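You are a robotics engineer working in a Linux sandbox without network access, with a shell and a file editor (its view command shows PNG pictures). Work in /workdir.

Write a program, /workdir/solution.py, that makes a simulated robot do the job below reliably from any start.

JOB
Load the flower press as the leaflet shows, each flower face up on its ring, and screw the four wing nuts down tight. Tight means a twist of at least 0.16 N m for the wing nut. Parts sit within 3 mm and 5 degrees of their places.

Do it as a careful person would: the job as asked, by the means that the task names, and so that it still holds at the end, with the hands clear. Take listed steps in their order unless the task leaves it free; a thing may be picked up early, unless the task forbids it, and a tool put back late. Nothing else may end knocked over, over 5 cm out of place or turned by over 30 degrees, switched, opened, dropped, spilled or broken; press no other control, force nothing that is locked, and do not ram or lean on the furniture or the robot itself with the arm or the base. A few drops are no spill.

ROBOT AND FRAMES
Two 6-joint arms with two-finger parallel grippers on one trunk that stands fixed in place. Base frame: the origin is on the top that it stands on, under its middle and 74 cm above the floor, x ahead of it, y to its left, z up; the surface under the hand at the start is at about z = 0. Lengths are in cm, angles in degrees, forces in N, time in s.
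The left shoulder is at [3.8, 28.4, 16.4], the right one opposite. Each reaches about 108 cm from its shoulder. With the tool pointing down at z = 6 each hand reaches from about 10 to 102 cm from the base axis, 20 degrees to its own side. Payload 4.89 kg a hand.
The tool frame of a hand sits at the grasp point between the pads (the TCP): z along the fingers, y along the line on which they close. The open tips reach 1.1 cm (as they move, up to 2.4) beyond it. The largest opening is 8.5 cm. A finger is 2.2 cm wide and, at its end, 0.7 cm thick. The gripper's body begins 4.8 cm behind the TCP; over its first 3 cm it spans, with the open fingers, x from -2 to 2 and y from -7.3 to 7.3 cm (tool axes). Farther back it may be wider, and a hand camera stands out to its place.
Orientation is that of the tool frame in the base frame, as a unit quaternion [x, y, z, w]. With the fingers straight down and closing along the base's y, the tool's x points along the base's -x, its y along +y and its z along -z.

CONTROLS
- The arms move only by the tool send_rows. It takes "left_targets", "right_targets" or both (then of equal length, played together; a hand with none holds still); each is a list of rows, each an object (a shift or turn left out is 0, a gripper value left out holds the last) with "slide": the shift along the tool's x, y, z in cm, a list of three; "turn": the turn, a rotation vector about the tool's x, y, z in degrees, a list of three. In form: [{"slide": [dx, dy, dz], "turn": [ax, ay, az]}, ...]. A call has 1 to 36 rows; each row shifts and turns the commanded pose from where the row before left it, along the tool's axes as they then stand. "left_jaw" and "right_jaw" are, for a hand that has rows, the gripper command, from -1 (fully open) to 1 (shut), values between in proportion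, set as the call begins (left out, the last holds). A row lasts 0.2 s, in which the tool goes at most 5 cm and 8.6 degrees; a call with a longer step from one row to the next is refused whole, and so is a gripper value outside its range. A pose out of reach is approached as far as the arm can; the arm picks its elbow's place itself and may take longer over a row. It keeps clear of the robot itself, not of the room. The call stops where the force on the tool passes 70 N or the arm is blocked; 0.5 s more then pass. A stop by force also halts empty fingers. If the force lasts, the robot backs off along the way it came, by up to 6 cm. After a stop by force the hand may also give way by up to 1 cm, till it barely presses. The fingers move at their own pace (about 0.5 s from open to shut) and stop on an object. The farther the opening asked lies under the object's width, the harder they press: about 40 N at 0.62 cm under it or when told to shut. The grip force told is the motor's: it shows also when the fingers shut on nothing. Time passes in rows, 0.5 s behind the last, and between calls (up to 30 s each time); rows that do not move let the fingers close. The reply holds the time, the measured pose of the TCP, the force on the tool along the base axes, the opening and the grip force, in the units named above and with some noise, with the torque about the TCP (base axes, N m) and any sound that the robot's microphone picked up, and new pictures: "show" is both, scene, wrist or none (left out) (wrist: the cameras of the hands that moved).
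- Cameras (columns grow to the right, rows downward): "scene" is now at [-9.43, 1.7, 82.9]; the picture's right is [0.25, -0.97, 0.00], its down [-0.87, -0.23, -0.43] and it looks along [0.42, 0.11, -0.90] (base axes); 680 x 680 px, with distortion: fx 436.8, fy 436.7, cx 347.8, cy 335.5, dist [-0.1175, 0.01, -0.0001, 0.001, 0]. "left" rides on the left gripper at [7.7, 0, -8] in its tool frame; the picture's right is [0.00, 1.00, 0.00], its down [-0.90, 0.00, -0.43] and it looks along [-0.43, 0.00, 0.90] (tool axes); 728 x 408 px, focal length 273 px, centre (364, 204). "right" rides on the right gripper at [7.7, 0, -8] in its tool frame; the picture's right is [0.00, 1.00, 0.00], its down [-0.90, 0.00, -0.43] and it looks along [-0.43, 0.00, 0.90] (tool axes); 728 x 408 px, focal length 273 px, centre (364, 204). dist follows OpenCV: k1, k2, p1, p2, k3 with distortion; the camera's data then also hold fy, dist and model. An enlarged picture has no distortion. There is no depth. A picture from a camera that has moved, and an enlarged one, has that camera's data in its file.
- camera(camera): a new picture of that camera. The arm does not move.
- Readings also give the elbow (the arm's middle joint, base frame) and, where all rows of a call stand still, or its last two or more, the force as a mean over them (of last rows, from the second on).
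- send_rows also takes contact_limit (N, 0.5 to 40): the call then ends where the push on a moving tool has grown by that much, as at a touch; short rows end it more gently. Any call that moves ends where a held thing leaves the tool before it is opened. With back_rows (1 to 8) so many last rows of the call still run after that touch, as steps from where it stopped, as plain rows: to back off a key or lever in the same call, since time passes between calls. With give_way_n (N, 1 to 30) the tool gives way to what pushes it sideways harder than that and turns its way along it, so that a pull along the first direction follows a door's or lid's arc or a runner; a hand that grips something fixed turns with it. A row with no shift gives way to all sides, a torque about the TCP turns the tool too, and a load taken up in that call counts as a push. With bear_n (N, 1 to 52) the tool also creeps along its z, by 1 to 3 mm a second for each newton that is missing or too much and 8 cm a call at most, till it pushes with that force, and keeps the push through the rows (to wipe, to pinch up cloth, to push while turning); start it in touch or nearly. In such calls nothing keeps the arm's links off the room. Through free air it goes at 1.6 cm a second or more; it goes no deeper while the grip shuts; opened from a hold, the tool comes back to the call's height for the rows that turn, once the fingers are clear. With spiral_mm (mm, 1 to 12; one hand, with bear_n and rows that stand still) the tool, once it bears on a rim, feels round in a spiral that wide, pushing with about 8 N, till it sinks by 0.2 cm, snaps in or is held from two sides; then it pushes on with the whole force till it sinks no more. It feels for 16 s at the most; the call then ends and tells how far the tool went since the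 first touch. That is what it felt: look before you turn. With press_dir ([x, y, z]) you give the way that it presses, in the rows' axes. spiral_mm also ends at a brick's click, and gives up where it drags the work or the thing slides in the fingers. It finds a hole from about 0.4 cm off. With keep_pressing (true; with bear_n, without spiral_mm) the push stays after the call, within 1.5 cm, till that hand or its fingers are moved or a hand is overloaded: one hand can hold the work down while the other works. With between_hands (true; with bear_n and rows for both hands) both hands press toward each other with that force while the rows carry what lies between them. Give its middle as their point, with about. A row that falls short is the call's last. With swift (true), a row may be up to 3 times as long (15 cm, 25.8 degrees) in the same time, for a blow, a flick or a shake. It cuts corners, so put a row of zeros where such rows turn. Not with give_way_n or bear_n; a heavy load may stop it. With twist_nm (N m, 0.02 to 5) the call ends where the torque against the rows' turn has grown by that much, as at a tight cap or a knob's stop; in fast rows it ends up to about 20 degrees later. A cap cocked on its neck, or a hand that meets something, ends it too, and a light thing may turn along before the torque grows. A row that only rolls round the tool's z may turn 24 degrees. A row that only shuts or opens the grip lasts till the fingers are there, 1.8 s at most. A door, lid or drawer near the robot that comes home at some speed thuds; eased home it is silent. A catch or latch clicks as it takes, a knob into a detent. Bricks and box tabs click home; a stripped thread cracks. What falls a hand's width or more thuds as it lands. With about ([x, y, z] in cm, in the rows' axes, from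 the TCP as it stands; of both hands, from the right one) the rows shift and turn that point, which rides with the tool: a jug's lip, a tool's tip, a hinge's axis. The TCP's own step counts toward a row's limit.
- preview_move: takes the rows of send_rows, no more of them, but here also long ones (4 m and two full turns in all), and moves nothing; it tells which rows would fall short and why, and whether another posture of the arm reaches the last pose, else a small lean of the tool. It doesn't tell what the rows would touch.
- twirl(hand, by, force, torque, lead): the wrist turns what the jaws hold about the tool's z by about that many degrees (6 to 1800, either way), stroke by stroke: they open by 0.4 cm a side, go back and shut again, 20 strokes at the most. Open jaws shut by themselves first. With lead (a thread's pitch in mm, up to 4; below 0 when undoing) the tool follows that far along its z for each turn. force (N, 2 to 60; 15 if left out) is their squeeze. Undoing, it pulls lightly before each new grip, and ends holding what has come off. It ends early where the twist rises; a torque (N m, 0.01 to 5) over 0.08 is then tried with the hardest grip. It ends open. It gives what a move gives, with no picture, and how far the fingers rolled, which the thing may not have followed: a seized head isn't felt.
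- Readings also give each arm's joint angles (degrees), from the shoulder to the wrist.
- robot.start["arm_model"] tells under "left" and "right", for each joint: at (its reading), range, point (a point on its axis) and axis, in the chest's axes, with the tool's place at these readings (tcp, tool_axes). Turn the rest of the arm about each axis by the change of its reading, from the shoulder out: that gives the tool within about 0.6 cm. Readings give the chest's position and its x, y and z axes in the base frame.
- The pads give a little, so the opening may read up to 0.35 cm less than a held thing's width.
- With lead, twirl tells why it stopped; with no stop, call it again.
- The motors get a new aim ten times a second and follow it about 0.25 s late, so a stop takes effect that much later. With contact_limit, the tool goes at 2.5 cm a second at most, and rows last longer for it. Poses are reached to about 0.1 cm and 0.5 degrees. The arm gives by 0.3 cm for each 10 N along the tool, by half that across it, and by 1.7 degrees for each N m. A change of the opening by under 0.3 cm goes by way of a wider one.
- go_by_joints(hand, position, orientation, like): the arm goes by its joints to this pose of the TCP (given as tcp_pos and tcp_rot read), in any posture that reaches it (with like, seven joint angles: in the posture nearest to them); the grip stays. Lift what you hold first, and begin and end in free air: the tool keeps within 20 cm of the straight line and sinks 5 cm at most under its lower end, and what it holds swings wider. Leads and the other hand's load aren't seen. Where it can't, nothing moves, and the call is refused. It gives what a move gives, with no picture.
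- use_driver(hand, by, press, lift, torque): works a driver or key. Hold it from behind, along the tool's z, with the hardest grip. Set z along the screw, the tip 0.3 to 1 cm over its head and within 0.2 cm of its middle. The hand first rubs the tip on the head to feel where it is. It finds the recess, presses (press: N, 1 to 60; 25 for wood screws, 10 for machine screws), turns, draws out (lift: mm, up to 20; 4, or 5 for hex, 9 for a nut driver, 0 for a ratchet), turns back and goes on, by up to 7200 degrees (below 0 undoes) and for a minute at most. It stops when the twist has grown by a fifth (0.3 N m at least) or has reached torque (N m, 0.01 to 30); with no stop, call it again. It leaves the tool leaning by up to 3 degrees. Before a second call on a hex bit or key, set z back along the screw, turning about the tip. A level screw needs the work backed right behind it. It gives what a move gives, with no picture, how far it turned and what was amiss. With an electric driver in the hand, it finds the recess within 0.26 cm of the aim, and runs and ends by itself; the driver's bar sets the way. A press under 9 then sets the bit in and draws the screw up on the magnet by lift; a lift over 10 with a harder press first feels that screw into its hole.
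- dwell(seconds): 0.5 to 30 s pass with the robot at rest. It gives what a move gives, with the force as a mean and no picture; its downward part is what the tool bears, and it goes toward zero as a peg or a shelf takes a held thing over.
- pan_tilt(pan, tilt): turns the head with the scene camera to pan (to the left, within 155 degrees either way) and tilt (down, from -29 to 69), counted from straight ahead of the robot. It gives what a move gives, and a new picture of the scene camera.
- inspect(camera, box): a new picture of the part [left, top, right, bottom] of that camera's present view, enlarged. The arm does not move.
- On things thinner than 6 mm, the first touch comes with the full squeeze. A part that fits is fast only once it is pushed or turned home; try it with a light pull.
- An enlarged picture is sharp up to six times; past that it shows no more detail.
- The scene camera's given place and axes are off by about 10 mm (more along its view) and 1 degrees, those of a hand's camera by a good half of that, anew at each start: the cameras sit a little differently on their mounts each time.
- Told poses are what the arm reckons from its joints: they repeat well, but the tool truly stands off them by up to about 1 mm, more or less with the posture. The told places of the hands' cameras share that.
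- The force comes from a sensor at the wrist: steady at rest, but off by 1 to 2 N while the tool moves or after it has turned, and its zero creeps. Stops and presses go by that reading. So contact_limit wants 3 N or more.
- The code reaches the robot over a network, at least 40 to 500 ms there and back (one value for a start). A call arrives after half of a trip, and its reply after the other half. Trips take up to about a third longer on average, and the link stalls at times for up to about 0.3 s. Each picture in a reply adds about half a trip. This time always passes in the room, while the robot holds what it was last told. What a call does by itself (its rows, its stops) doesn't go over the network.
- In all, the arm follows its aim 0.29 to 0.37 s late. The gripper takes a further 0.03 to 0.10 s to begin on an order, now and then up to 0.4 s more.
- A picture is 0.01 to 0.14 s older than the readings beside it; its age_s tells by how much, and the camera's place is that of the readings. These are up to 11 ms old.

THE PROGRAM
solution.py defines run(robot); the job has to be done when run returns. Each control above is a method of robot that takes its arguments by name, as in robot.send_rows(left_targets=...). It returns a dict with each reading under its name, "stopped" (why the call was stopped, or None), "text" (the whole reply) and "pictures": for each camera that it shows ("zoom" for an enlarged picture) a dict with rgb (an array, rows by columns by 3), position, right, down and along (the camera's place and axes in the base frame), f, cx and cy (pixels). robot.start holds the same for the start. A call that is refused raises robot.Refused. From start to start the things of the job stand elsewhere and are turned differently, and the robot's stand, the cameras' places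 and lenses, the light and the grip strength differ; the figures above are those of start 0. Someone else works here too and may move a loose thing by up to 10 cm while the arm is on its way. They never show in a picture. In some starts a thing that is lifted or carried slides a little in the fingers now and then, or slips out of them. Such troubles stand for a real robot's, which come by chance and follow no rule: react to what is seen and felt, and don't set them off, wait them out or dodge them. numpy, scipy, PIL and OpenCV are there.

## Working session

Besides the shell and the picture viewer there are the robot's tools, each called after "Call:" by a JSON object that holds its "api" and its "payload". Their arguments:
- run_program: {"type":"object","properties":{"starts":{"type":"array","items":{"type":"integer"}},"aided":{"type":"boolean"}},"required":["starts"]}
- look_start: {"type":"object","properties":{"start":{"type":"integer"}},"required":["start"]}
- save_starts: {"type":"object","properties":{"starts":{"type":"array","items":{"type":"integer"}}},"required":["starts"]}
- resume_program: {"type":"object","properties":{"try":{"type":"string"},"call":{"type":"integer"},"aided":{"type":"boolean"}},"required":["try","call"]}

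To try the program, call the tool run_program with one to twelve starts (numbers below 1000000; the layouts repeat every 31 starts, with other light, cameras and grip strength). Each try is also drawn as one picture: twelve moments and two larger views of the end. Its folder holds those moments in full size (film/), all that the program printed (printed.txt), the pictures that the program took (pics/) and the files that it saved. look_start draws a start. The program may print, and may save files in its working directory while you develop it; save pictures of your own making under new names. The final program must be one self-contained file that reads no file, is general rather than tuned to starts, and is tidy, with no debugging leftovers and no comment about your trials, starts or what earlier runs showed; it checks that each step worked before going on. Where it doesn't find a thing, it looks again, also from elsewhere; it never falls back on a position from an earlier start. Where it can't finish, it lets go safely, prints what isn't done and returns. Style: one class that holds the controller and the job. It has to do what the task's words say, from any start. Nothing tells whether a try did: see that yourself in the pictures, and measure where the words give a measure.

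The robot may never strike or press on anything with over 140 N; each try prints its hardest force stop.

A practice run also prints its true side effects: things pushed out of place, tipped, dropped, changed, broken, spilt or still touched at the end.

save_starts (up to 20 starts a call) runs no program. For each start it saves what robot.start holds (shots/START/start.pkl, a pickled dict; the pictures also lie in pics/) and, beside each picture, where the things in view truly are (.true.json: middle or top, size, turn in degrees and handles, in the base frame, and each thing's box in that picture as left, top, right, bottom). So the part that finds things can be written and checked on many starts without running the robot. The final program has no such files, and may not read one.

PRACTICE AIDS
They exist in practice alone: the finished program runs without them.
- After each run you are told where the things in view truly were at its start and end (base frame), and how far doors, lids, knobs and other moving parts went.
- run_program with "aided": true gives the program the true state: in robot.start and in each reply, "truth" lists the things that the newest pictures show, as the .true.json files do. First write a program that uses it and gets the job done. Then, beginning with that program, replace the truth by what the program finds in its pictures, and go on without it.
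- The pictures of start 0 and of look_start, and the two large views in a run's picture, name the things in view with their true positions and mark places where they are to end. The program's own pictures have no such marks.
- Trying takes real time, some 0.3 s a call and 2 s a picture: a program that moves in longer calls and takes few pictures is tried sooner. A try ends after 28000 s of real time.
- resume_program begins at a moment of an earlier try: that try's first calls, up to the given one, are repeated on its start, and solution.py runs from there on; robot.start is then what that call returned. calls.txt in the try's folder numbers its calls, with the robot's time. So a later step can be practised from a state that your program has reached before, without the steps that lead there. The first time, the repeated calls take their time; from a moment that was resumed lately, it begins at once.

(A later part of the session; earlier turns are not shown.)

```bash
cd /workdir; sed 's/np.float64//g' runs/047_start0/log.txt | sed -n '/checkpoint s7/,$p' | cut -c1-160 | sed -n '2,21p'; sed -n '/^#37[0-9] /p;/^#38[0-4] /p;/^#40[5-9] /p;/^#41[0-2] /p' runs/047_start0/text.txt | sed 's/j=\[[^]]*\]//; s/right joints allow[^]]*\]//' | cut -c1-250; for n in 1 2 4 6 11 13 14; do grep -h "threaded" runs/047_start$n/log.txt | awk '{printf "%s ", $NF}'; echo; done
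```

```text
[399s #345] bolts [(0.73), (0.72), (0.72), (0.7)]
[403s #348] pick washer right [ 39.99 -22.38   2.  ] washer 0.004 0 2.877 0
[406s #351] sight washer 0.986 [ 40.08 -22.36   2.  ] 0.0
[408s #354] sight washer 1.0 [ 40.02 -22.34   2.  ] 0.0
[408s #354] locate washer [ 40.08 -22.36   1.89] miss 0.017
[414s #358] gripped right [40.1, -22.4, 3.6] F [-0.3, -0.1, 0.3] T [0.0, -0.03, 0.0] w 2.39 14.9 
[415s #360] in hand washer 0.833 [ 0.1  -0.13  0.   -0.    0.    0.  ]
[419s #364] tip 0.852 [-0.06  0.02  0.  ]
[421s #366] in hand washer 0.792 [-0.06  0.06  0.    0.   -0.   -0.  ]
[426s #369] threaded washer 0.364
[427s #371] in hand washer 0.931 [-0.31  0.02 -0.   -0.   -0.   -0.  ]
[433s #377] threaded washer -0.031
[434s #379] in hand washer 0.917 [ 0.02  0.03  0.   -0.    0.   -0.  ]
[438s #383] threaded washer 0.01
[439s #385] in hand washer 0.917 [ 0.02 -0.04  0.   -0.   -0.   -0.  ]
[446s #391] threaded washer 0.12
[446s #393] in hand washer 0.722 [-0.06 -0.03 -0.   -0.    0.    0.  ]
[452s #399] threaded washer -0.07
[453s #401] in hand washer 0.736 [0.01 0.01 0.   0.   0.   0.  ]
[458s #405] threaded washer 0.02
#370 send_rows {'right_targets': 1} r=[36.75, 19.19, 10.26]  w=2.39 F=[0.1, 0.0, -0.5] 
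#371 inspect {'camera': 'right', 'box': [252, 213, 455, 327]} 3.58 times; it has an f, cx and cy of its own
#372 send_rows {'right_targets': 1} r=[36.9, 19.34, 9.89]  w=2.39 F=[-0.2, 0.6, 0.1] 
#373 send_rows {'right_targets': 1} r=[36.92, 19.34, 9.78]  w=2.39 F=[-0.1, 0.5, -0.1] 
#374 send_rows {'right_targets': 1} r=[36.86, 19.41, 9.67]  w=2.39 F=[0.4, 0.5, 0.0] 
#375 send_rows {'right_targets': 1} r=[36.98, 19.44, 9.68]  w=2.39 F=[0.2, 0.6, 0.0] 
#376 send_rows {'right_targets': 1} r=[36.98, 19.44, 9.68]  w=2.39 F=[0.2, 0.5, -0.2] 
#377 send_rows {'right_targets': 12, 'contact_limit': 4} r=[36.95, 19.39, 9.28]  w=2.39 F=[-0.1, -0.1, 0.5]  | stopped in row 6 (right hand): the force on the tool changed by as much as was asked; the commanded pose now lies on the row's line, as far
#378 send_rows {'right_targets': 1} r=[36.96, 19.38, 10.31]  w=2.39 F=[0.0, -0.5, 0.0] 
#379 inspect {'camera': 'right', 'box': [252, 206, 457, 321]} 3.55 times; it has an f, cx and cy of its own
#380 send_rows {'right_targets': 1} r=[37.04, 19.4, 9.84]  w=2.39 F=[0.0, -0.2, 0.2] 
#381 send_rows {'right_targets': 1} r=[37.06, 19.3, 9.86]  w=2.39 F=[0.0, -0.2, 0.0] 
#382 send_rows {'right_targets': 1} r=[37.04, 19.4, 9.74]  w=2.39 F=[0.0, 0.1, 0.0] 
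#383 send_rows {'right_targets': 12, 'contact_limit': 4} r=[37.05, 19.39, 9.27]  w=2.39 F=[-0.4, 0.1, 0.3]  | stopped in row 6 (right hand): the force on the tool changed by as much as was asked; the commanded pose now lies on the row's line, as far 
#384 send_rows {'right_targets': 1} r=[37.05, 19.4, 10.27]  w=2.39 F=[-0.7, 0.3, -0.2] 
#405 send_rows {'right_targets': 12, 'contact_limit': 4} r=[36.89, 19.34, 9.2]  w=2.39 F=[-0.8, -0.4, 0.1]  | stopped in row 7 (right hand): the force on the tool changed by as much as was asked; the commanded pose now lies on the row's line, as far 
#406 send_rows {'right_targets': 1} r=[36.9, 19.32, 10.25]  w=2.39 F=[0.0, -0.1, -0.3] 
#407 inspect {'camera': 'right', 'box': [250, 207, 457, 322]} 3.52 times; it has an f, cx and cy of its own
#408 preview_move {'right_targets': 16} r=None j=None w=None F=None every row is in reach
#409 send_rows {'right_targets': 14} r=[37.11, 6.07, 9.37]  w=2.03 F=[-3.8, 4.2, 1.1]  | stops so far: 1, the hardest at 74 N | stopped in row 7 (right hand): the force on the tool passed its limit at 74 N (the readings are from after the stop); the 
#410 send_rows {'right_targets': 19, 'contact_limit': 5} r=[37.14, 6.19, 8.48]  w=2.0 F=[-1.2, 1.0, -0.8]  | stops so far: 1, the hardest at 74 N | stopped in row 4 (right hand): the force on the tool changed by as much as was asked; the commanded po
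#411 send_rows {'right_targets': 1, 'right_jaw': 0.24705882352941178} r=[37.13, 6.2, 8.59]  w=3.2 F=[0.2, -0.3, -0.3] left_mean force: [-0.53, -0.71, 1.23] | right_mean force: [-0.22, 0.14, -0.43] |  | stops so far: 1, the hardest at 74 N
#412 send_rows {'right_targets': 3} r=[37.17, 5.92, 12.46]  w=3.2 F=[-0.2, -0.3, -0.1]  | stops so far: 1, the hardest at 74 N
0.994 0.969 0.965 0.98 0.62 
1.03 1.165 1.002 0.938 0.602 0.67 0.648 0.655 
0.909 0.231 0.061 -0.04 -0.01 -0.0 0.94 0.92 0.975 0.596 0.576 0.714 
0.892 1.039 1.003 0.97 0.752 0.719 0.681 0.68 
0.978 0.992 1.129 1.01 0.658 0.665 
0.966 0.955 1.028 1.106 0.685 0.644 
0.961 0.943 0.935 1.065 0.728 0.727 0.654 0.671 
```

```bash
cd /workdir; for n in 14 13 1; do echo == $n; sed -n 4p runs/047_start$n/log.txt | grep -o "('nut'[^)]*)" | tr '\n' ' '; echo; sed 's/np.float64//g' runs/047_start$n/log.txt | sed -n '/checkpoint s8/,/checkpoint s9/p' | grep -v "brass\|tip\|threaded" | cut -c1-170 | grep -B8 -A5 SETBACK | head -40; done
```

```text
== 14
('nut', 29, -33) ('nut', 45, -19) ('nut', 47, -26) ('nut', 55, -31) 
[661s #482] gripped right [45.25, -19.41, 3.13] F [0.6, -0.4, -0.2] T [0.07, 0.09, 0.0] w 3.8 23.4 
[662s #484] in hand nut 1.293 [-0.02 -0.03  0.    0.    0.    0.  ]
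[669s #490] in hand nut 1.279 [0.04 0.03 0.   0.   0.   0.  ]
[684s #503] pick nut right [ 47.14 -25.6    1.  ] nut 428.643 0 3.484 0
[689s #506] sight nut 0.928 [ 47.34 -26.55   1.  ] 77.119
[691s #509] sight nut 0.96 [ 47.32 -26.6    1.  ] 75.28
[691s #509] locate nut [ 47.34 -26.55   0.91] miss 0.001
[700s #513] gripped right [47.38, -26.55, 3.2] F [-0.5, -0.2, 0.2] T [0.03, -0.06, -0.01] w 3.33 0.1 
[701s #514] SETBACK the nut did not come along
[714s #526] pick nut right [ 54.57 -30.45   1.  ] nut 410.573 0 2.978 0
[720s #529] sight nut 0.993 [ 55.   -30.68   1.  ] 153.498
[722s #532] sight nut 1.026 [ 54.98 -30.75   1.  ] 156.641
[722s #532] locate nut [ 55.   -30.68   0.88] miss 0.03
[730s #537] gripped right [55.05, -30.7, 3.07] F [-0.4, 0.4, 0.1] T [-0.06, -0.06, -0.02] w 3.84 23.7 
--
[751s #555] pick nut right [ 29.49 -33.45   1.  ] nut 343.814 0 2.66 0
[757s #558] sight nut 0.958 [ 29.32 -33.56   1.  ] 78.787
[759s #561] sight nut 1.052 [ 29.31 -33.6    1.  ] 79.504
[759s #561] locate nut [ 29.32 -33.56   1.  ] miss 0.035
[767s #565] gripped right [29.36, -33.57, 3.25] F [1.0, 0.2, 0.3] T [-0.03, 0.12, -0.02] w 3.84 23.3 
[768s #567] in hand nut 1.273 [-0.03  0.03  0.    0.   -0.   -0.  ]
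[775s #573] in hand nut 1.254 [ 0.04  0.03  0.   -0.    0.    0.  ]
[787s #583] pick nut right [ 47.34 -26.55   0.91] boss 52.119 -20 1.513 0
[793s #586] SETBACK a nut is not where it was
[807s #598] pick nut right [ 47.33 -31.77   1.  ] nut 343.544 0 4.277 0
[813s #601] sight nut 0.916 [ 47.21 -31.85   1.  ] 79.096
[815s #604] sight nut 1.035 [ 47.18 -31.89   1.  ] 79.255
[815s #604] locate nut [ 47.21 -31.85   0.96] miss 0.043
[822s #608] gripped right [47.23, -31.85, 3.17] F [0.0, -0.2, 0.4] T [0.03, 0.02, 0.0] w 3.8 23.5 
== 13
('nut', 9, -5) ('nut', 38, -23) ('nut', 50, -27) ('nut', 56, -24) 
[741s #510] sight nut 0.79 [ 50.09 -27.19   1.  ] 48.812
[744s #513] sight nut 0.875 [ 50.1 -27.2   1. ] -135.104
[744s #513] locate nut [ 50.09 -27.2    1.03] miss 0.003
[751s #517] gripped right [50.06, -27.19, 3.31] F [-0.6, 0.4, -0.2] T [-0.07, -0.1, -0.01] w 3.83 25.5 
[753s #519] in hand nut 1.066 [-0.06  0.02  0.    0.   -0.   -0.  ]
[760s #525] in hand nut 0.982 [ 0.03  0.02  0.    0.    0.   -0.  ]
[772s #535] pick nut right [ 56.17 -23.84   1.  ] boss -112.307 -20 1.776 0
[785s #539] sight nut 0.915 [ 56.38 -24.08   1.  ] -147.293
[788s #542] SETBACK a nut is not where it was
[807s #554] pick nut right [ 9.08 -4.96  1.  ] nut 353.488 -35 1.959 0
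[813s #557] sight nut 0.856 [ 8.86 -5.54  1.  ] 93.795
[816s #560] sight nut 0.899 [ 8.86 -5.55  1.  ] 91.586
[816s #560] locate nut [ 8.86 -5.54  1.  ] miss 0.006
[824s #564] gripped right [9.57, -5.49, 3.49] F [0.6, 0.3, 0.0] T [-0.02, 0.08, 0.02] w 3.83 26.2 
== 1
('nut', 15, -37) ('nut', 26, -43) ('nut', 34, -16) ('nut', 12, -30) ('nut', 25, -6) 
[608s #484] locate nut [ 34.1  -16.47   0.99] miss 0.008
[615s #488] gripped right [34.08, -16.46, 3.26] F [0.1, 0.5, 0.0] T [-0.08, 0.02, 0.01] w 3.84 21.9 
[616s #490] in hand nut 1.223 [ 0.05  0.05  0.   -0.    0.   -0.  ]
[622s #496] in hand nut 1.226 [ 0.02 -0.04  0.    0.   -0.   -0.  ]
[641s #511] pick nut left [24.79 -5.58  1.  ] nut 252.215 0 0.841 0
[646s #514] sight nut 0.154 [24.72 -5.67  1.  ] 162.215
[646s #514] sight nut 0.154 [24.72 -5.67  1.  ] 162.215
[646s #514] sight nut 0.157 [24.75 -5.67  1.8 ] 162.215
[646s #514] SETBACK a nut is not where it was
[663s #528] pick nut right [ 25.65 -43.25   1.  ] nut 364.922 -20 4.019 0
[667s #531] sight nut 0.93 [ 25.56 -43.74   1.  ] 125.835
[669s #534] sight nut 0.954 [ 25.55 -43.75   1.  ] 127.542
[669s #534] locate nut [ 25.55 -43.74   0.97] miss 0.009
[676s #538] gripped right [26.09, -43.51, 3.42] F [0.5, -0.5, 0.1] T [0.08, 0.08, -0.03] w 3.81 18.3 
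```

```bash
cd /workdir; ls; wc -l src/*.py dev/*.py; cat src/00_head.py src/10_geom.py
```

```text
__pycache__
dev
pics
runs
shots
solution.py
src
start0
   104 src/00_head.py
   133 src/10_geom.py
   176 src/15_clear.py
    95 src/20_motion.py
   208 src/30_vision.py
   136 src/35_find.py
   192 src/40_survey.py
   169 src/50_pads.py
   265 src/55_pick.py
    27 src/60_board.py
   115 src/65_bolts.py
    76 src/80_job.py
    11 dev/b1.py
    17 dev/b2.py
    15 dev/b3.py
    12 dev/b4.py
     6 dev/b5.py
    17 dev/b6.py
    43 dev/bench.py
    19 dev/e1.py
    15 dev/e10.py
    21 dev/e11.py
    36 dev/e12.py
     6 dev/e13.py
     6 dev/e14.py
    25 dev/e15.py
     5 dev/e16.py
    30 dev/e17.py
    28 dev/e18.py
    30 dev/e2.py
    12 dev/e3.py
    16 dev/e4.py
    48 dev/e5.py
     8 dev/e6.py
    18 dev/e7.py
    10 dev/e8.py
    12 dev/e9.py
     1 dev/full.py
    37 dev/hooks.py
    48 dev/lib.py
    44 dev/m1.py
    42 dev/m2.py
    18 dev/m3.py
     9 dev/mont.py
    24 dev/o1.py
    26 dev/o10.py
    22 dev/o11.py
    14 dev/o12.py
    24 dev/o2.py
     2 dev/o3.py
    12 dev/o4.py
    13 dev/o5.py
    46 dev/o6.py
     6 dev/o7.py
    19 dev/o8.py
    18 dev/o9.py
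    40 dev/off.py
     5 dev/pm.py
     2 dev/res.py
    38 dev/vis.py
  2672 total
"""Loads the flower press: pad, daisies, pad, gerbera, pad, top board, washers, wing nuts."""
from contextlib import suppress
from functools import partial
from itertools import combinations, islice, product, takewhile
from types import SimpleNamespace

import cv2
import numpy as np
from scipy import ndimage
from scipy.optimize import least_squares
from scipy.spatial.transform import Rotation

UP = np.array([0.0, 0.0, 1.0])
ORIGIN = (0.0, 0.0, 0.0)
NO_LOAD = np.zeros((0, 4))
OTHER = {"left": "right", "right": "left"}
CORNERS = ((1, 1), (1, -1), (-1, -1), (-1, 1))
CROSSWISE = ((1, 1), (-1, -1), (1, -1), (-1, 1))

# Sizes of the parts, in cm.
BASE_HALF, BASE_TOP, BEVEL = 8.0, 1.8, 0.13
BOLT_OFFSET, BOLT_TOP, BOLT_TIP_RADIUS = 6.2, 7.7, 0.3
BLOCK_HALF, BLOCK_TOP = 4.5, 2.5
PAD_HALF, PAD_SIDE_HALF, PAD_THICK = 7.4, 4.2, 0.7
RING_OFFSET, RING_RADIUS, MIDDLE_RING_RADIUS = 2.915, 2.245, 2.955
BOARD_HALF, BOARD_THICK, BOARD_RING_RADIUS = 8.0, 1.2, 4.09
FLOWER_THICK, HEART_HEIGHT, FLOWER_TOP = 0.5, 0.3, 2.3
WASHER_RADIUS, WASHER_HOLE, WASHER_THICK, WASHER_TOP, WASHER_SPACING = 1.2, 0.42, 0.2, 2.0, 5.0
BOSS_HEIGHT, BOSS_RADIUS, BORE_RADIUS, THREAD_PITCH = 1.0, 0.72, 0.43, 0.125
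POT_RADIUS, POT_TOP = 7.0, 13.0
LEAFLET_HALF, LEAFLET_LENGTH, LEAFLET_SLOPE = 21.0, 33.0, 54.0

# Parts that are gripped from above: their width between the fingers, how far under that the fingers are told
# to go, how far the finger tips reach below the face that is measured, that face's height above the part's
# foot, and the heights that the part may lie on.
GRIPS = {
    "daisy": SimpleNamespace(width=4.0, squeeze=0.11, depth=0.5, face=HEART_HEIGHT, rests=(2.0, 0, 1.0)),
    "gerbera": SimpleNamespace(width=5.44, squeeze=0.11, depth=0.5, face=HEART_HEIGHT, rests=(2.0, 0, 1.0)),
    "board": SimpleNamespace(width=3.0, squeeze=3.0, depth=-0.6, face=BOARD_THICK, rests=(BLOCK_TOP, 0)),
    "washer": SimpleNamespace(width=2.4, squeeze=0.4, depth=0.6, face=WASHER_THICK, rests=(1.8, 0, 0.8)),
    "nut": SimpleNamespace(width=3.85, squeeze=0.55, depth=0.0, face=BOSS_HEIGHT, rests=(0, 0.8)),
    "boss": SimpleNamespace(width=1.44, squeeze=0.4, depth=0.7, face=BOSS_HEIGHT, rests=(0, 0.8)),
}
FLOWERS = ("daisy", "gerbera")
FINGER_HALF = 1.1
# How far the idle arm may be swung outward, and how far a hand may lean to reach in beside an arm's foot.
SWINGS, LEANS = (0, 90, 145), (-20, -35, -50, -65)
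# Pinching a pad: the openings of the fingers, how far they reach over its edge, and its slope in degrees.
SCOOP_OPENING, LOWER_OPENING, PAD_DEPTH, PAD_SLOPE = 4.0, 2.8, 1.6, 31.0
# Twists on a wing nut in N m: the one aimed at, and the least that counts as tight with a margin.
AIMED_TWIST, LEAST_TWIST = 0.26, 0.21
NUT_OPENING = 4.8
TRIES = 6

# The room that each thing takes: middles and half sizes of boxes, from the middle of its upper face.
BOXES = {
    "stack": [((0, 0, -3), (8, 8, 3))],
    "bolts": [((6.2 * x, 6.2 * y, 3), (0.4, 0.4, 2.9)) for x, y in CORNERS],
    "pad": [((0, 0, -2), half) for half in ((7.4, 4.2, 2), (4.2, 7.4, 2), (6.2, 6.2, 2))],
    "block": [((0, 0, -2), (4.5, 4.5, 2))],
    "board": [((0, 0, -2), (8, 8, 2)), ((0, 0, 1.5), (1.5, 1.5, 1.5))],
    "daisy": [((0, 0, -1.5), (2, 2, 1.5))],
    "gerbera": [((0, 0, -1.5), (2.7, 2.7, 1.5))],
    "washer": [((0, 0, -1), (1.2, 1.2, 1))],
    "nut": [((0, 0, 0), (1.9, 0.9, 1.5))],
    "lid": [((0, 0, 1.5), (1.5, 1.5, 1.5))],
    "fitted nut": [((0, 0, 0), (1.9, 1.9, 1.2))],
    "pot": [((0, 0, -6), half) for half in ((7.5, 3.2, 8), (3.2, 7.5, 8), (5.8, 5.8, 8))],
    "leaflet": [((16.5, 0, -1), (17.5, 22, 1.5))],
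    "wall": [((20, 0, 0), (20, 200, 200))],
}

# Colours are log(red / green) and log(blue / green).
TABLE_COLOUR = (-0.21, -0.16)
LIGHTER, GREENER = (1, 1, 1), (-1, 1, 0)
# Which of x, y, z and the turns about them a fit may change.
LEVEL, FLOATING, FREE = [0, 1, 5], [0, 1, 2, 5], [0, 1, 2, 3, 4, 5]


class FlowerPress:
    """Controller and job. Poses are 4x4 matrices in the base frame, in cm."""

    def __init__(self, robot):
        self.robot = robot
        self.now = dict(robot.start)
        self.arms = {hand: self.read_arm(hand) for hand in ("left", "right")}
        self.things, self.rail_places = [], []
        self.press = {}
        self.stack = self.bolts = self.rail = self.held = None
        self.level = BASE_TOP
        self.pad_shift = np.eye(4)
        self.busy, self.swing = "left", 0
        self.load = {hand: NO_LOAD for hand in self.arms}
        pictures = robot.start["pictures"]
        self.mounts = {hand: np.linalg.inv(self.pose(hand)) @ self.told_pose(pictures[hand]) for hand in self.arms}
        self.corrections = {camera: np.eye(4) for camera in pictures}
        self.gains = {camera: np.ones(3) for camera in pictures}
        for camera, picture in pictures.items():
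            self.balance_colours(camera, picture)
        self.whole = {camera: self.view(camera, picture) for camera, picture in pictures.items()}
        self.models = self.make_models()
        self.finders = {"pad": self.find_pads, "board": self.find_boards, "daisy": self.find_daisies,
                        "gerbera": self.find_gerberas, "washer": self.find_washers, "nut": self.find_nuts}

    # ------------------------------------------------------------ geometry

    @staticmethod
    def frame(position=(0, 0, 0), rotation=None):
        pose = np.eye(4)
        pose[:3, 3] = position
        if rotation is not None:
            pose[:3, :3] = rotation
        return pose

    @staticmethod
    def spin(axis, degrees):
        return cv2.Rodrigues(np.asarray(axis, float) * np.radians(degrees))[0]

    @staticmethod
    def apply(pose, points):
        return np.asarray(points, float) @ pose[:3, :3].T + pose[:3, 3]

    @staticmethod
    def wrap(angle, period=360.0):
        return (angle + period / 2) % period - period / 2

    @staticmethod
    def yaw_of(pose):
        return np.degrees(np.arctan2(pose[1, 0], pose[0, 0]))

    @staticmethod
    def angle_about(axis, start, end):
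        start, end = start - axis * (axis @ start), end - axis * (axis @ end)
        return np.degrees(np.arctan2(axis @ np.cross(start, end), start @ end))

    @staticmethod
    def gap(start, end):
        """Distance and angle from one pose to another."""
        turn = Rotation.from_matrix(start[:3, :3].T @ end[:3, :3]).magnitude()
        return np.linalg.norm(end[:3, 3] - start[:3, 3]), np.degrees(turn)

    @staticmethod
    def coordinates(pose):
        """Position, and rotation vector in degrees."""
        return np.r_[pose[:3, 3], Rotation.from_matrix(pose[:3, :3]).as_rotvec(degrees=True)]

    def flat(self, position, yaw=0.0):
        return self.frame(position, self.spin(UP, yaw))

    def shifted(self, pose, shift):
        return self.frame(shift) @ pose

    def pointing_down(self, position, yaw=0.0, lean=0.0):
        """Tool pose with the fingers down; the camera looks toward yaw, more so with lean."""
        return self.frame(position, self.spin(UP, yaw) @ self.spin((0, 1, 0), 180 - lean))

    def between(self, start, end, share):
        turn = Rotation.from_matrix(start[:3, :3].T @ end[:3, :3]).as_rotvec()
        return self.frame(start[:3, 3] + share * (end[:3, 3] - start[:3, 3]),
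                          start[:3, :3] @ cv2.Rodrigues(turn * share)[0])

    @staticmethod
    def tip_reach(opening):
        """How far the finger tips stand beyond the TCP."""
        return 2.4 - 0.93 * (5.715 - np.sqrt(5.715 ** 2 - (opening / 2 - 0.5) ** 2))

    # ---------------------------------------------------------- kinematics

    def read_arm(self, hand):
        model = self.robot.start["arm_model"][hand]
        real = [i for i, axis in enumerate(model["axis"]) if any(axis)]
        chest = self.frame(self.now["chest position"], np.array(self.now["chest axes"]).T)
        axes = np.array(model["axis"])[real] @ chest[:3, :3].T
        axes /= np.linalg.norm(axes, axis=1, keepdims=True)
        points = self.apply(chest, np.array(model["point"])[real])
        tool_axes = Rotation.from_matrix(np.array(model["tool_axes"]).T).as_matrix()
        tool = chest @ self.frame(model["tcp"], tool_axes)
        wrist = points[5] + axes[5] * (axes[5] @ (points[4] - points[5]))
        elbow_cap = points[2] + axes[1] * (axes[1] @ (points[1] - points[2]))
        outward = (points[4] - points[3]) / np.linalg.norm(points[4] - points[3])
        onward = (wrist - points[4]) / np.linalg.norm(wrist - points[4])
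        links = [(0, points[0], points[1] + 0.1 * (points[1] - points[0]), 6.5),
                 (1, points[1], elbow_cap, 6.0), (2, points[2], points[3], 4.5),
                 (3, points[3] - 4 * outward, points[4], 4.2), (4, points[4] - 4 * onward, wrist, 4.2),
                 (5, wrist - 4 * tool[:3, 2], tool[:3, 3] - 11.5 * tool[:3, 2], 4.0)]
        return SimpleNamespace(real=real, at=np.array(model["at"])[real], axes=axes, points=points, tool=tool,
                               limits=np.array(model["range"])[real], wrist=wrist, links=links)

    def joints(self, hand):
        return np.array(self.now[hand + "_joint angles"], float)[self.arms[hand].real]

    def link_moves(self, hand, joints):
        arm, move, moves = self.arms[hand], np.eye(4), []
        for axis, point, turn in zip(arm.axes, arm.points, joints - arm.at):
            rotation = self.spin(axis, turn)
            move = move @ self.frame(point - rotation @ point, rotation)
            moves.append(move)
        return moves

    def forward(self, hand, joints):
        return self.link_moves(hand, joints)[-1] @ self.arms[hand].tool

    def inverse(self, hand, pose):
        """Joint angles for a tool pose in the elbow-up posture, or None where there are none."""
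        arm = self.arms[hand]
        foot, normal = arm.points[0], arm.axes[1]
        move = pose @ np.linalg.inv(arm.tool)
        wrist = self.apply(move, arm.wrist) - foot
        offset, radius = (arm.wrist - foot) @ normal, np.hypot(*wrist[:2])
        if radius < abs(offset) + 2.5:
            return None
        pan = self.angle_about(UP, normal, wrist) + np.degrees(np.arccos(offset / radius))
        rotation = self.spin(UP, -pan) @ move[:3, :3]
        roll_axis = rotation @ arm.axes[5]
        if abs(roll_axis @ normal) > 0.96:
            return None
        pitch = self.angle_about(normal, np.cross(normal, arm.axes[5]), np.cross(normal, roll_axis))
        pitched = self.spin(normal, pitch)
        swing = self.angle_about(pitched @ arm.axes[4], pitched @ arm.axes[5], roll_axis)
        swung = pitched @ self.spin(arm.axes[4], swing)
        roll = self.angle_about(roll_axis, swung @ arm.tool[:3, 0], rotation @ arm.tool[:3, 0])
        end = foot + self.spin(UP, -pan) @ wrist + pitched @ (arm.points[3] - arm.wrist)
        upper, fore, span = (v - normal * (v @ normal) for v in (
            arm.points[2] - arm.points[1], arm.points[3] - arm.points[2], end - arm.points[1]))
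        cosine = (span @ span - upper @ upper - fore @ fore) / (2 * np.linalg.norm(upper) * np.linalg.norm(fore))
        if abs(cosine) > 0.97:
            return None
        bent = self.angle_about(normal, upper, fore)
        bend = np.sign(bent) * np.degrees(np.arccos(cosine)) - bent
        lift = self.angle_about(normal, upper + self.spin(normal, bend) @ fore, span)
        turns = np.array([pan * arm.axes[0][2], lift, bend * np.sign(arm.axes[2] @ normal),
                          (pitch - lift - bend) * np.sign(arm.axes[3] @ normal), swing, roll])
        middle = arm.limits.mean(axis=1)
        joints = middle + self.wrap(arm.at + turns - middle)
        inside = (joints > arm.limits[:, 0] + 4) & (joints < arm.limits[:, 1] - 4)
        return joints if inside.all() else None
```

```bash
cd /workdir; cat src/15_clear.py src/20_motion.py
```

```text
    # ----------------------------------------------------------- clearance

    def boxes(self, ignore):
        """Moves into the frames of the things' boxes, and the boxes' half sizes."""
        boxes = [(np.linalg.inv(thing.pose @ self.frame(middle)), half) for thing in self.things
                 if not any(thing is other for other in ignore) for middle, half in BOXES[thing.kind]]
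        boxes.append((self.frame((0, 0, 50)), (200, 200, 50 - 3 * any(other == "table" for other in ignore))))
        return [np.array(part) for part in zip(*boxes)]

    def spheres(self, hand, joints, opening):
        """Rows of x, y, z, radius that cover the upper arm, the rest of the arm, and the hand with its load."""
        arm, moves, parts = self.arms[hand], self.link_moves(hand, joints), []
        for link, start, end, radius in arm.links:
            points = np.linspace(start, end, int(np.linalg.norm(end - start) / 3) + 2)
            parts.append(np.c_[self.apply(moves[link], points), np.full(len(points), radius)])
        half = opening / 2
        tool = [(0, 0, -7.5, 2.8), (7.7, 0, -8.5, 2.4), (5, 0, -10.5, 2.0)]
        for side in (-1, 1):
            tool += [(0, side * (4.5 + opening / 10), -6.5, 2.0), (0, side * (half + 1.2), -3.0, 1.5),
                     (0, side * (half + 0.3), self.tip_reach(opening) - 1.2, 1.1)]
        tool = np.vstack([tool, self.load[hand]])
        tool[:, :3] = self.apply(moves[-1] @ arm.tool, tool[:, :3])
        return np.vstack(parts[:2]), np.vstack(parts[2:]), tool

    @staticmethod
    def sphere_gap(first, second):
        distance = np.linalg.norm(first[:, None, :3] - second[None, :, :3], axis=2)
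        return (distance - first[:, None, 3] - second[None, :, 3]).min()

    def gauge(self, hand, opening=None, ignore=()):
        """A function that gives, for an arm's joint angles, the least gap between it and all else.

        ignore holds things to leave out; with "table" that too, and with "parked" the other arm counts as parked.
        """
        opening = self.width(hand) if opening is None else opening
        other = OTHER[hand]
        parked = any(item == "parked" for item in ignore)
        posture = self.inverse(other, self.parking(other)) if parked else self.joints(other)
        feet = np.array([(*arm.points[0][:2], z, 6.5) for arm in self.arms.values() for z in range(1, 18, 4)])
        mast = np.vstack([np.linspace((0, 0, 10, 2.2), (-14, 0, 80, 2.2), 24), (0, 0, 1, 5.5), (0, 0, 9, 5), (-7, 0, 10, 3)])
        mast[:, :3] = self.apply(self.flat(ORIGIN, self.now["head pan, tilt"][0]), mast[:, :3])
        others = np.vstack([*self.spheres(other, posture, self.width(other)), mast])
        into, halves = self.boxes(ignore)

        def room(joints):
            upper, arm, tool = self.spheres(hand, joints, opening)
            moving, own = np.vstack([arm, tool]), np.vstack([feet, upper])
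            out = np.abs(moving[:, :3] @ into[:, :3, :3].transpose(0, 2, 1) + into[:, None, :3, 3]) - halves[:, None]
            distance = np.linalg.norm(np.maximum(out, 0), axis=2) + np.minimum(out.max(axis=2), 0)
            return min(self.sphere_gap(np.vstack([upper, moving]), others) - 1.5, self.sphere_gap(arm[-12:], own) - 0.5,
                       self.sphere_gap(tool, own) - 1.8, (distance - moving[:, 3]).min())

        return room

    def clearance(self, hand, poses, opening=None, ignore=(), give_up=-np.inf):
        """Least gap between the arm and all else over a run of poses; -inf if it can't follow them."""
        room, least, last = self.gauge(hand, opening, ignore), np.inf, None
        for pose in poses:
            joints = self.inverse(hand, pose)
            if joints is None or (last is not None and np.abs(joints - last).max() > 45):
                return -np.inf
            last, least = joints, min(least, room(joints))
            if least <= give_up:
                break
        return least

    def line(self, *poses):
        """Poses at short steps along straight lines through the given ones."""
        steps = [poses[0]]
        for start, end in zip(poses, poses[1:]):
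            distance, angle = self.gap(start, end)
            count = int(max(distance / 3, angle / 7)) + 1
            steps += [self.between(start, end, (i + 1) / count) for i in range(count)]
        return steps

    def joint_steps(self, hand, first, last):
        """Joint angles at short, even steps from one posture to another."""
        distance = self.gap(self.forward(hand, first), self.forward(hand, last))[0]
        return list(np.linspace(first, last, int(max(np.abs(last - first).max() / 6, distance / 3.5)) + 2))

    def sweep(self, hand, start, end, postures=None):
        """Poses from one to another through the given postures, or with all joints turning evenly."""
        first, last = self.inverse(hand, start), self.inverse(hand, end)
        if first is None or last is None:
            return [start, end]
        postures = postures or self.joint_steps(hand, first, last)
        errors = [np.linalg.inv(self.forward(hand, joints)) @ pose for joints, pose in ((first, start), (last, end))]
        return [self.forward(hand, joints) @ self.between(*errors, share)
                for joints, share in zip(postures, np.linspace(0, 1, len(postures)))]

    def explore(self, hand, start, goal, room):
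        """Postures from start to goal, found by growing a random tree from each until they meet; or None."""
        ends = [self.inverse(hand, pose) for pose in (start, goal)]
        gaps, random = [room(end) for end in ends], np.random.default_rng(0)

        def free(joints):
            needed = min(1.8, *(gap + np.abs(joints - end).max() / 12 for gap, end in zip(gaps, ends))) - 0.3
            again = self.inverse(hand, self.forward(hand, joints))
            return again is not None and np.abs(again - joints).max() < 3 and room(joints) > needed

        def grow(tree, target):
            branch = tree[np.argmin([np.abs(branch[-1] - target).sum() for branch in tree])]
            for joints in takewhile(free, self.joint_steps(hand, branch[-1], target)[1:]):
                branch = branch + [joints]
                tree.append(branch)
            return branch

        trees = [[[end]] for end in ends]
        for turn in range(150):
            tip = grow(trees[turn % 2], ends[0] + random.random() * (ends[1] - ends[0]) + random.normal(0, 30, 6))[-1]
            if np.allclose(grow(trees[1 - turn % 2], tip)[-1], tip):
                way = grow(trees[0], tip) + grow(trees[1], tip)[::-1]
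                for _ in range(25):
                    first, last = np.sort(random.choice(len(way), 2, replace=False))
                    shortcut = self.joint_steps(hand, way[first], way[last])
                    if len(shortcut) <= last - first and all(map(free, shortcut)):
                        way[first:last + 1] = shortcut
                return way
        return None

    def detours(self, hand, start, goal):
        """Runs of poses from start to goal, from the most direct to the highest and widest."""
        foot = self.arms[hand].points[0]
        for wide, height in sorted(product((0, 10, 20), (0, 14, 20, 27, 36)), key=sum):
            first, last = (self.shifted(pose, UP * max(0, height - pose[2, 3])) for pose in (start, goal))
            for way in (self.line, partial(self.sweep, hand)):
                middle = way(first, last)
                if wide:
                    halfway = middle[len(middle) // 2]
                    outward = (halfway[:3, 3] - foot) * (1, 1, 0)
                    halfway = self.shifted(halfway, outward * wide / np.linalg.norm(outward))
                    middle = way(first, halfway) + way(halfway, last)[1:]
                yield self.line(start, first)[:-1] + middle + self.line(last, goal)[1:]

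    def routes(self, hand, start, goal, opening=None, ignore=()):
        """Clear runs of poses from start to goal: the plain ones with ample room, a winding one, then tight ones."""
        tightest = min(self.clearance(hand, [pose], opening, ignore) for pose in (start, goal))
        if tightest == -np.inf:
            return
        ample, least, tight = min(1.5, tightest - 0.2), min(0.2, tightest - 0.3), []
        for poses in self.detours(hand, start, goal):
            room = self.clearance(hand, poses, opening, ignore, least)
            if room >= ample:
                yield poses
            elif room > least:
                tight.append((room, poses))
        postures = self.explore(hand, start, goal, self.gauge(hand, opening, ignore))
        if postures:
            yield self.sweep(hand, start, goal, postures)
        yield from (poses for _, poses in sorted(tight, key=lambda route: -route[0]))

    def in_reach(self, hand, poses):
        """Whether the robot itself finds that the arm can go through these poses from where it stands."""
        turns = [sum(np.multiply(self.gap(*pair), (1, 0.5))) for pair in zip(poses, poses[1:])]
        kept = list(range(len(poses)))
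        while len(kept) > 36:
            kept.pop(1 + int(np.argmin([sum(turns[before:after]) for before, after in zip(kept, kept[2:])])))
        rows = self.rows(self.pose(hand), [poses[index] for index in kept], np.inf, np.inf)
        try:
            text = self.call("preview_move", **{hand + "_targets": rows})["text"]
        except self.robot.Refused:
            return False
        if "fall short" in text: self.debug("preview", hand, poses[-1][:3, 3], text[:150])
        return "fall short" not in text

    def way_to(self, hand, goal, *onward, opening=None):
        """A clear route to goal that the arm can follow, and follow on from there; or None."""
        routes = islice(self.routes(hand, self.pose(hand), goal, opening), 1 if onward else 5)
        return next((poses for poses in routes if self.in_reach(hand, poses[1:] + list(onward))), None)

    def in_view(self, hand, pose, point):
        """How far the arm at a pose stays from the head camera's line of sight to a point."""
        camera = self.whole["scene"].told[:3, 3]
        sight = np.c_[np.linspace(point, camera, 30)[4:], np.zeros(26)]
        return self.sphere_gap(sight, np.vstack(self.spheres(hand, self.inverse(hand, pose), 1.0)[:2]))

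    # -------------------------------------------------------------- motion

    @staticmethod
    def require(condition, trouble):
        if not condition:
            raise RuntimeError(trouble)

    def call(self, control, **arguments):
        reply = getattr(self.robot, control)(**arguments)
        self.now.update(reply)
        return reply

    def pose(self, hand):
        return self.frame(self.now[hand + "_tcp_pos"], Rotation.from_quat(self.now[hand + "_tcp_rot"]).as_matrix())

    def width(self, hand):
        return self.now[hand + "_width"]

    def rows(self, start, poses, step, swing):
        rows = []
        for end in poses:
            distance, angle = self.gap(start, end)
            count = int(max(1, np.ceil(distance / step), np.ceil(angle / swing)))
            last = start
            for i in range(1, count + 1):
                pose = self.between(start, end, i / count)
                change = np.linalg.inv(last) @ pose
                turn = Rotation.from_matrix(change[:3, :3]).as_rotvec(degrees=True)
                rows.append({"slide": change[:3, 3].tolist(), "turn": turn.tolist()})
                last = pose
            start = end
        return rows

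    def move(self, hand, *poses, step=3.0, swing=8.0, opening=None, **options):
        """Takes the tool along straight lines through the poses; returns why it stopped, if it did."""
        rows = self.rows(self.pose(hand), poses, step, swing)
        if opening is not None:
            options[hand + "_jaw"] = self.jaw_value(opening)
        for first in range(0, len(rows), 36):
            stopped = self.call("send_rows", **{hand + "_targets": rows[first:first + 36]}, **options)["stopped"]
            if stopped:
                return stopped
        return None

    @staticmethod
    def jaw_value(opening):
        return float(np.clip(1 - opening / 4.25, -1, 1))

    def set_jaws(self, hand, opening):
        for _ in range(3):
            reply = self.call("send_rows", **{hand + "_targets": [{}], hand + "_jaw": self.jaw_value(opening)})
            if not reply["stopped"]:
                break
        return self.width(hand)

    def roll(self, hand, degrees, step=23.0, sink=0.0, **options):
        """Turns the tool about its own axis; clockwise for a tool that points down."""
        count = int(np.ceil(abs(degrees) / step))
        row = {"turn": [0, 0, degrees / count], "slide": [0, 0, sink / count]}
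        return self.call("send_rows", **{hand + "_targets": [row] * count}, **options)["stopped"]

    def slide(self, hand, shift, step=1.0, **options):
        """Shifts the commanded pose along the base axes and leaves its orientation alone."""
        count = int(np.clip(np.ceil(np.linalg.norm(shift) / step), 1, 36))
        row = {"slide": (self.pose(hand)[:3, :3].T @ np.asarray(shift, float) / count).tolist()}
        return self.call("send_rows", **{hand + "_targets": [row] * count}, **options)["stopped"]

    def settle(self, hand, position, within=0.04, tries=5):
        """Nudges the TCP until it stands at position; the joints stick a little."""
        for _ in range(tries):
            error = np.asarray(position) - self.pose(hand)[:3, 3]
            if np.linalg.norm(error * (1, 1, 0.5)) <= within:
                return
            self.slide(hand, 0.8 * error)

    def travel(self, hand, goal, opening=None):
        """Goes to a pose in free air by a clear route."""
        self.busy = hand
        for _ in range(3):
            poses = self.way_to(hand, goal, opening=max(self.width(hand), opening or 0))
            self.require(poses, f"the {hand} hand has no clear way to {goal[:3, 3].round()}")
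            kept = [pose for last, pose in zip(poses, poses[1:]) if max(self.gap(last, pose)) > 0.01] or [goal]
            stopped = self.move(hand, *kept, step=4.5, swing=8.4, opening=opening)
            distance, angle = self.gap(self.pose(hand), goal)
            if not stopped and distance < 1.0 and angle < 3:
                return
            if stopped and not ("left the tool" in stopped and self.still_held(hand)):
                break
        raise RuntimeError(f"the {hand} hand did not get to {goal[:3, 3].round()}: {stopped or 'it fell short'}")

    def viewpoint(self, hand, position, yaw, slant):
        """Tool pose that puts the camera at a position, looking down and slant degrees toward yaw."""
        axes = self.spin(UP, yaw) @ self.spin((0, 1, 0), 180 - slant) @ self.spin(UP, 90)
        return self.frame(position, axes) @ np.linalg.inv(self.mounts[hand] @ self.corrections[hand])
```

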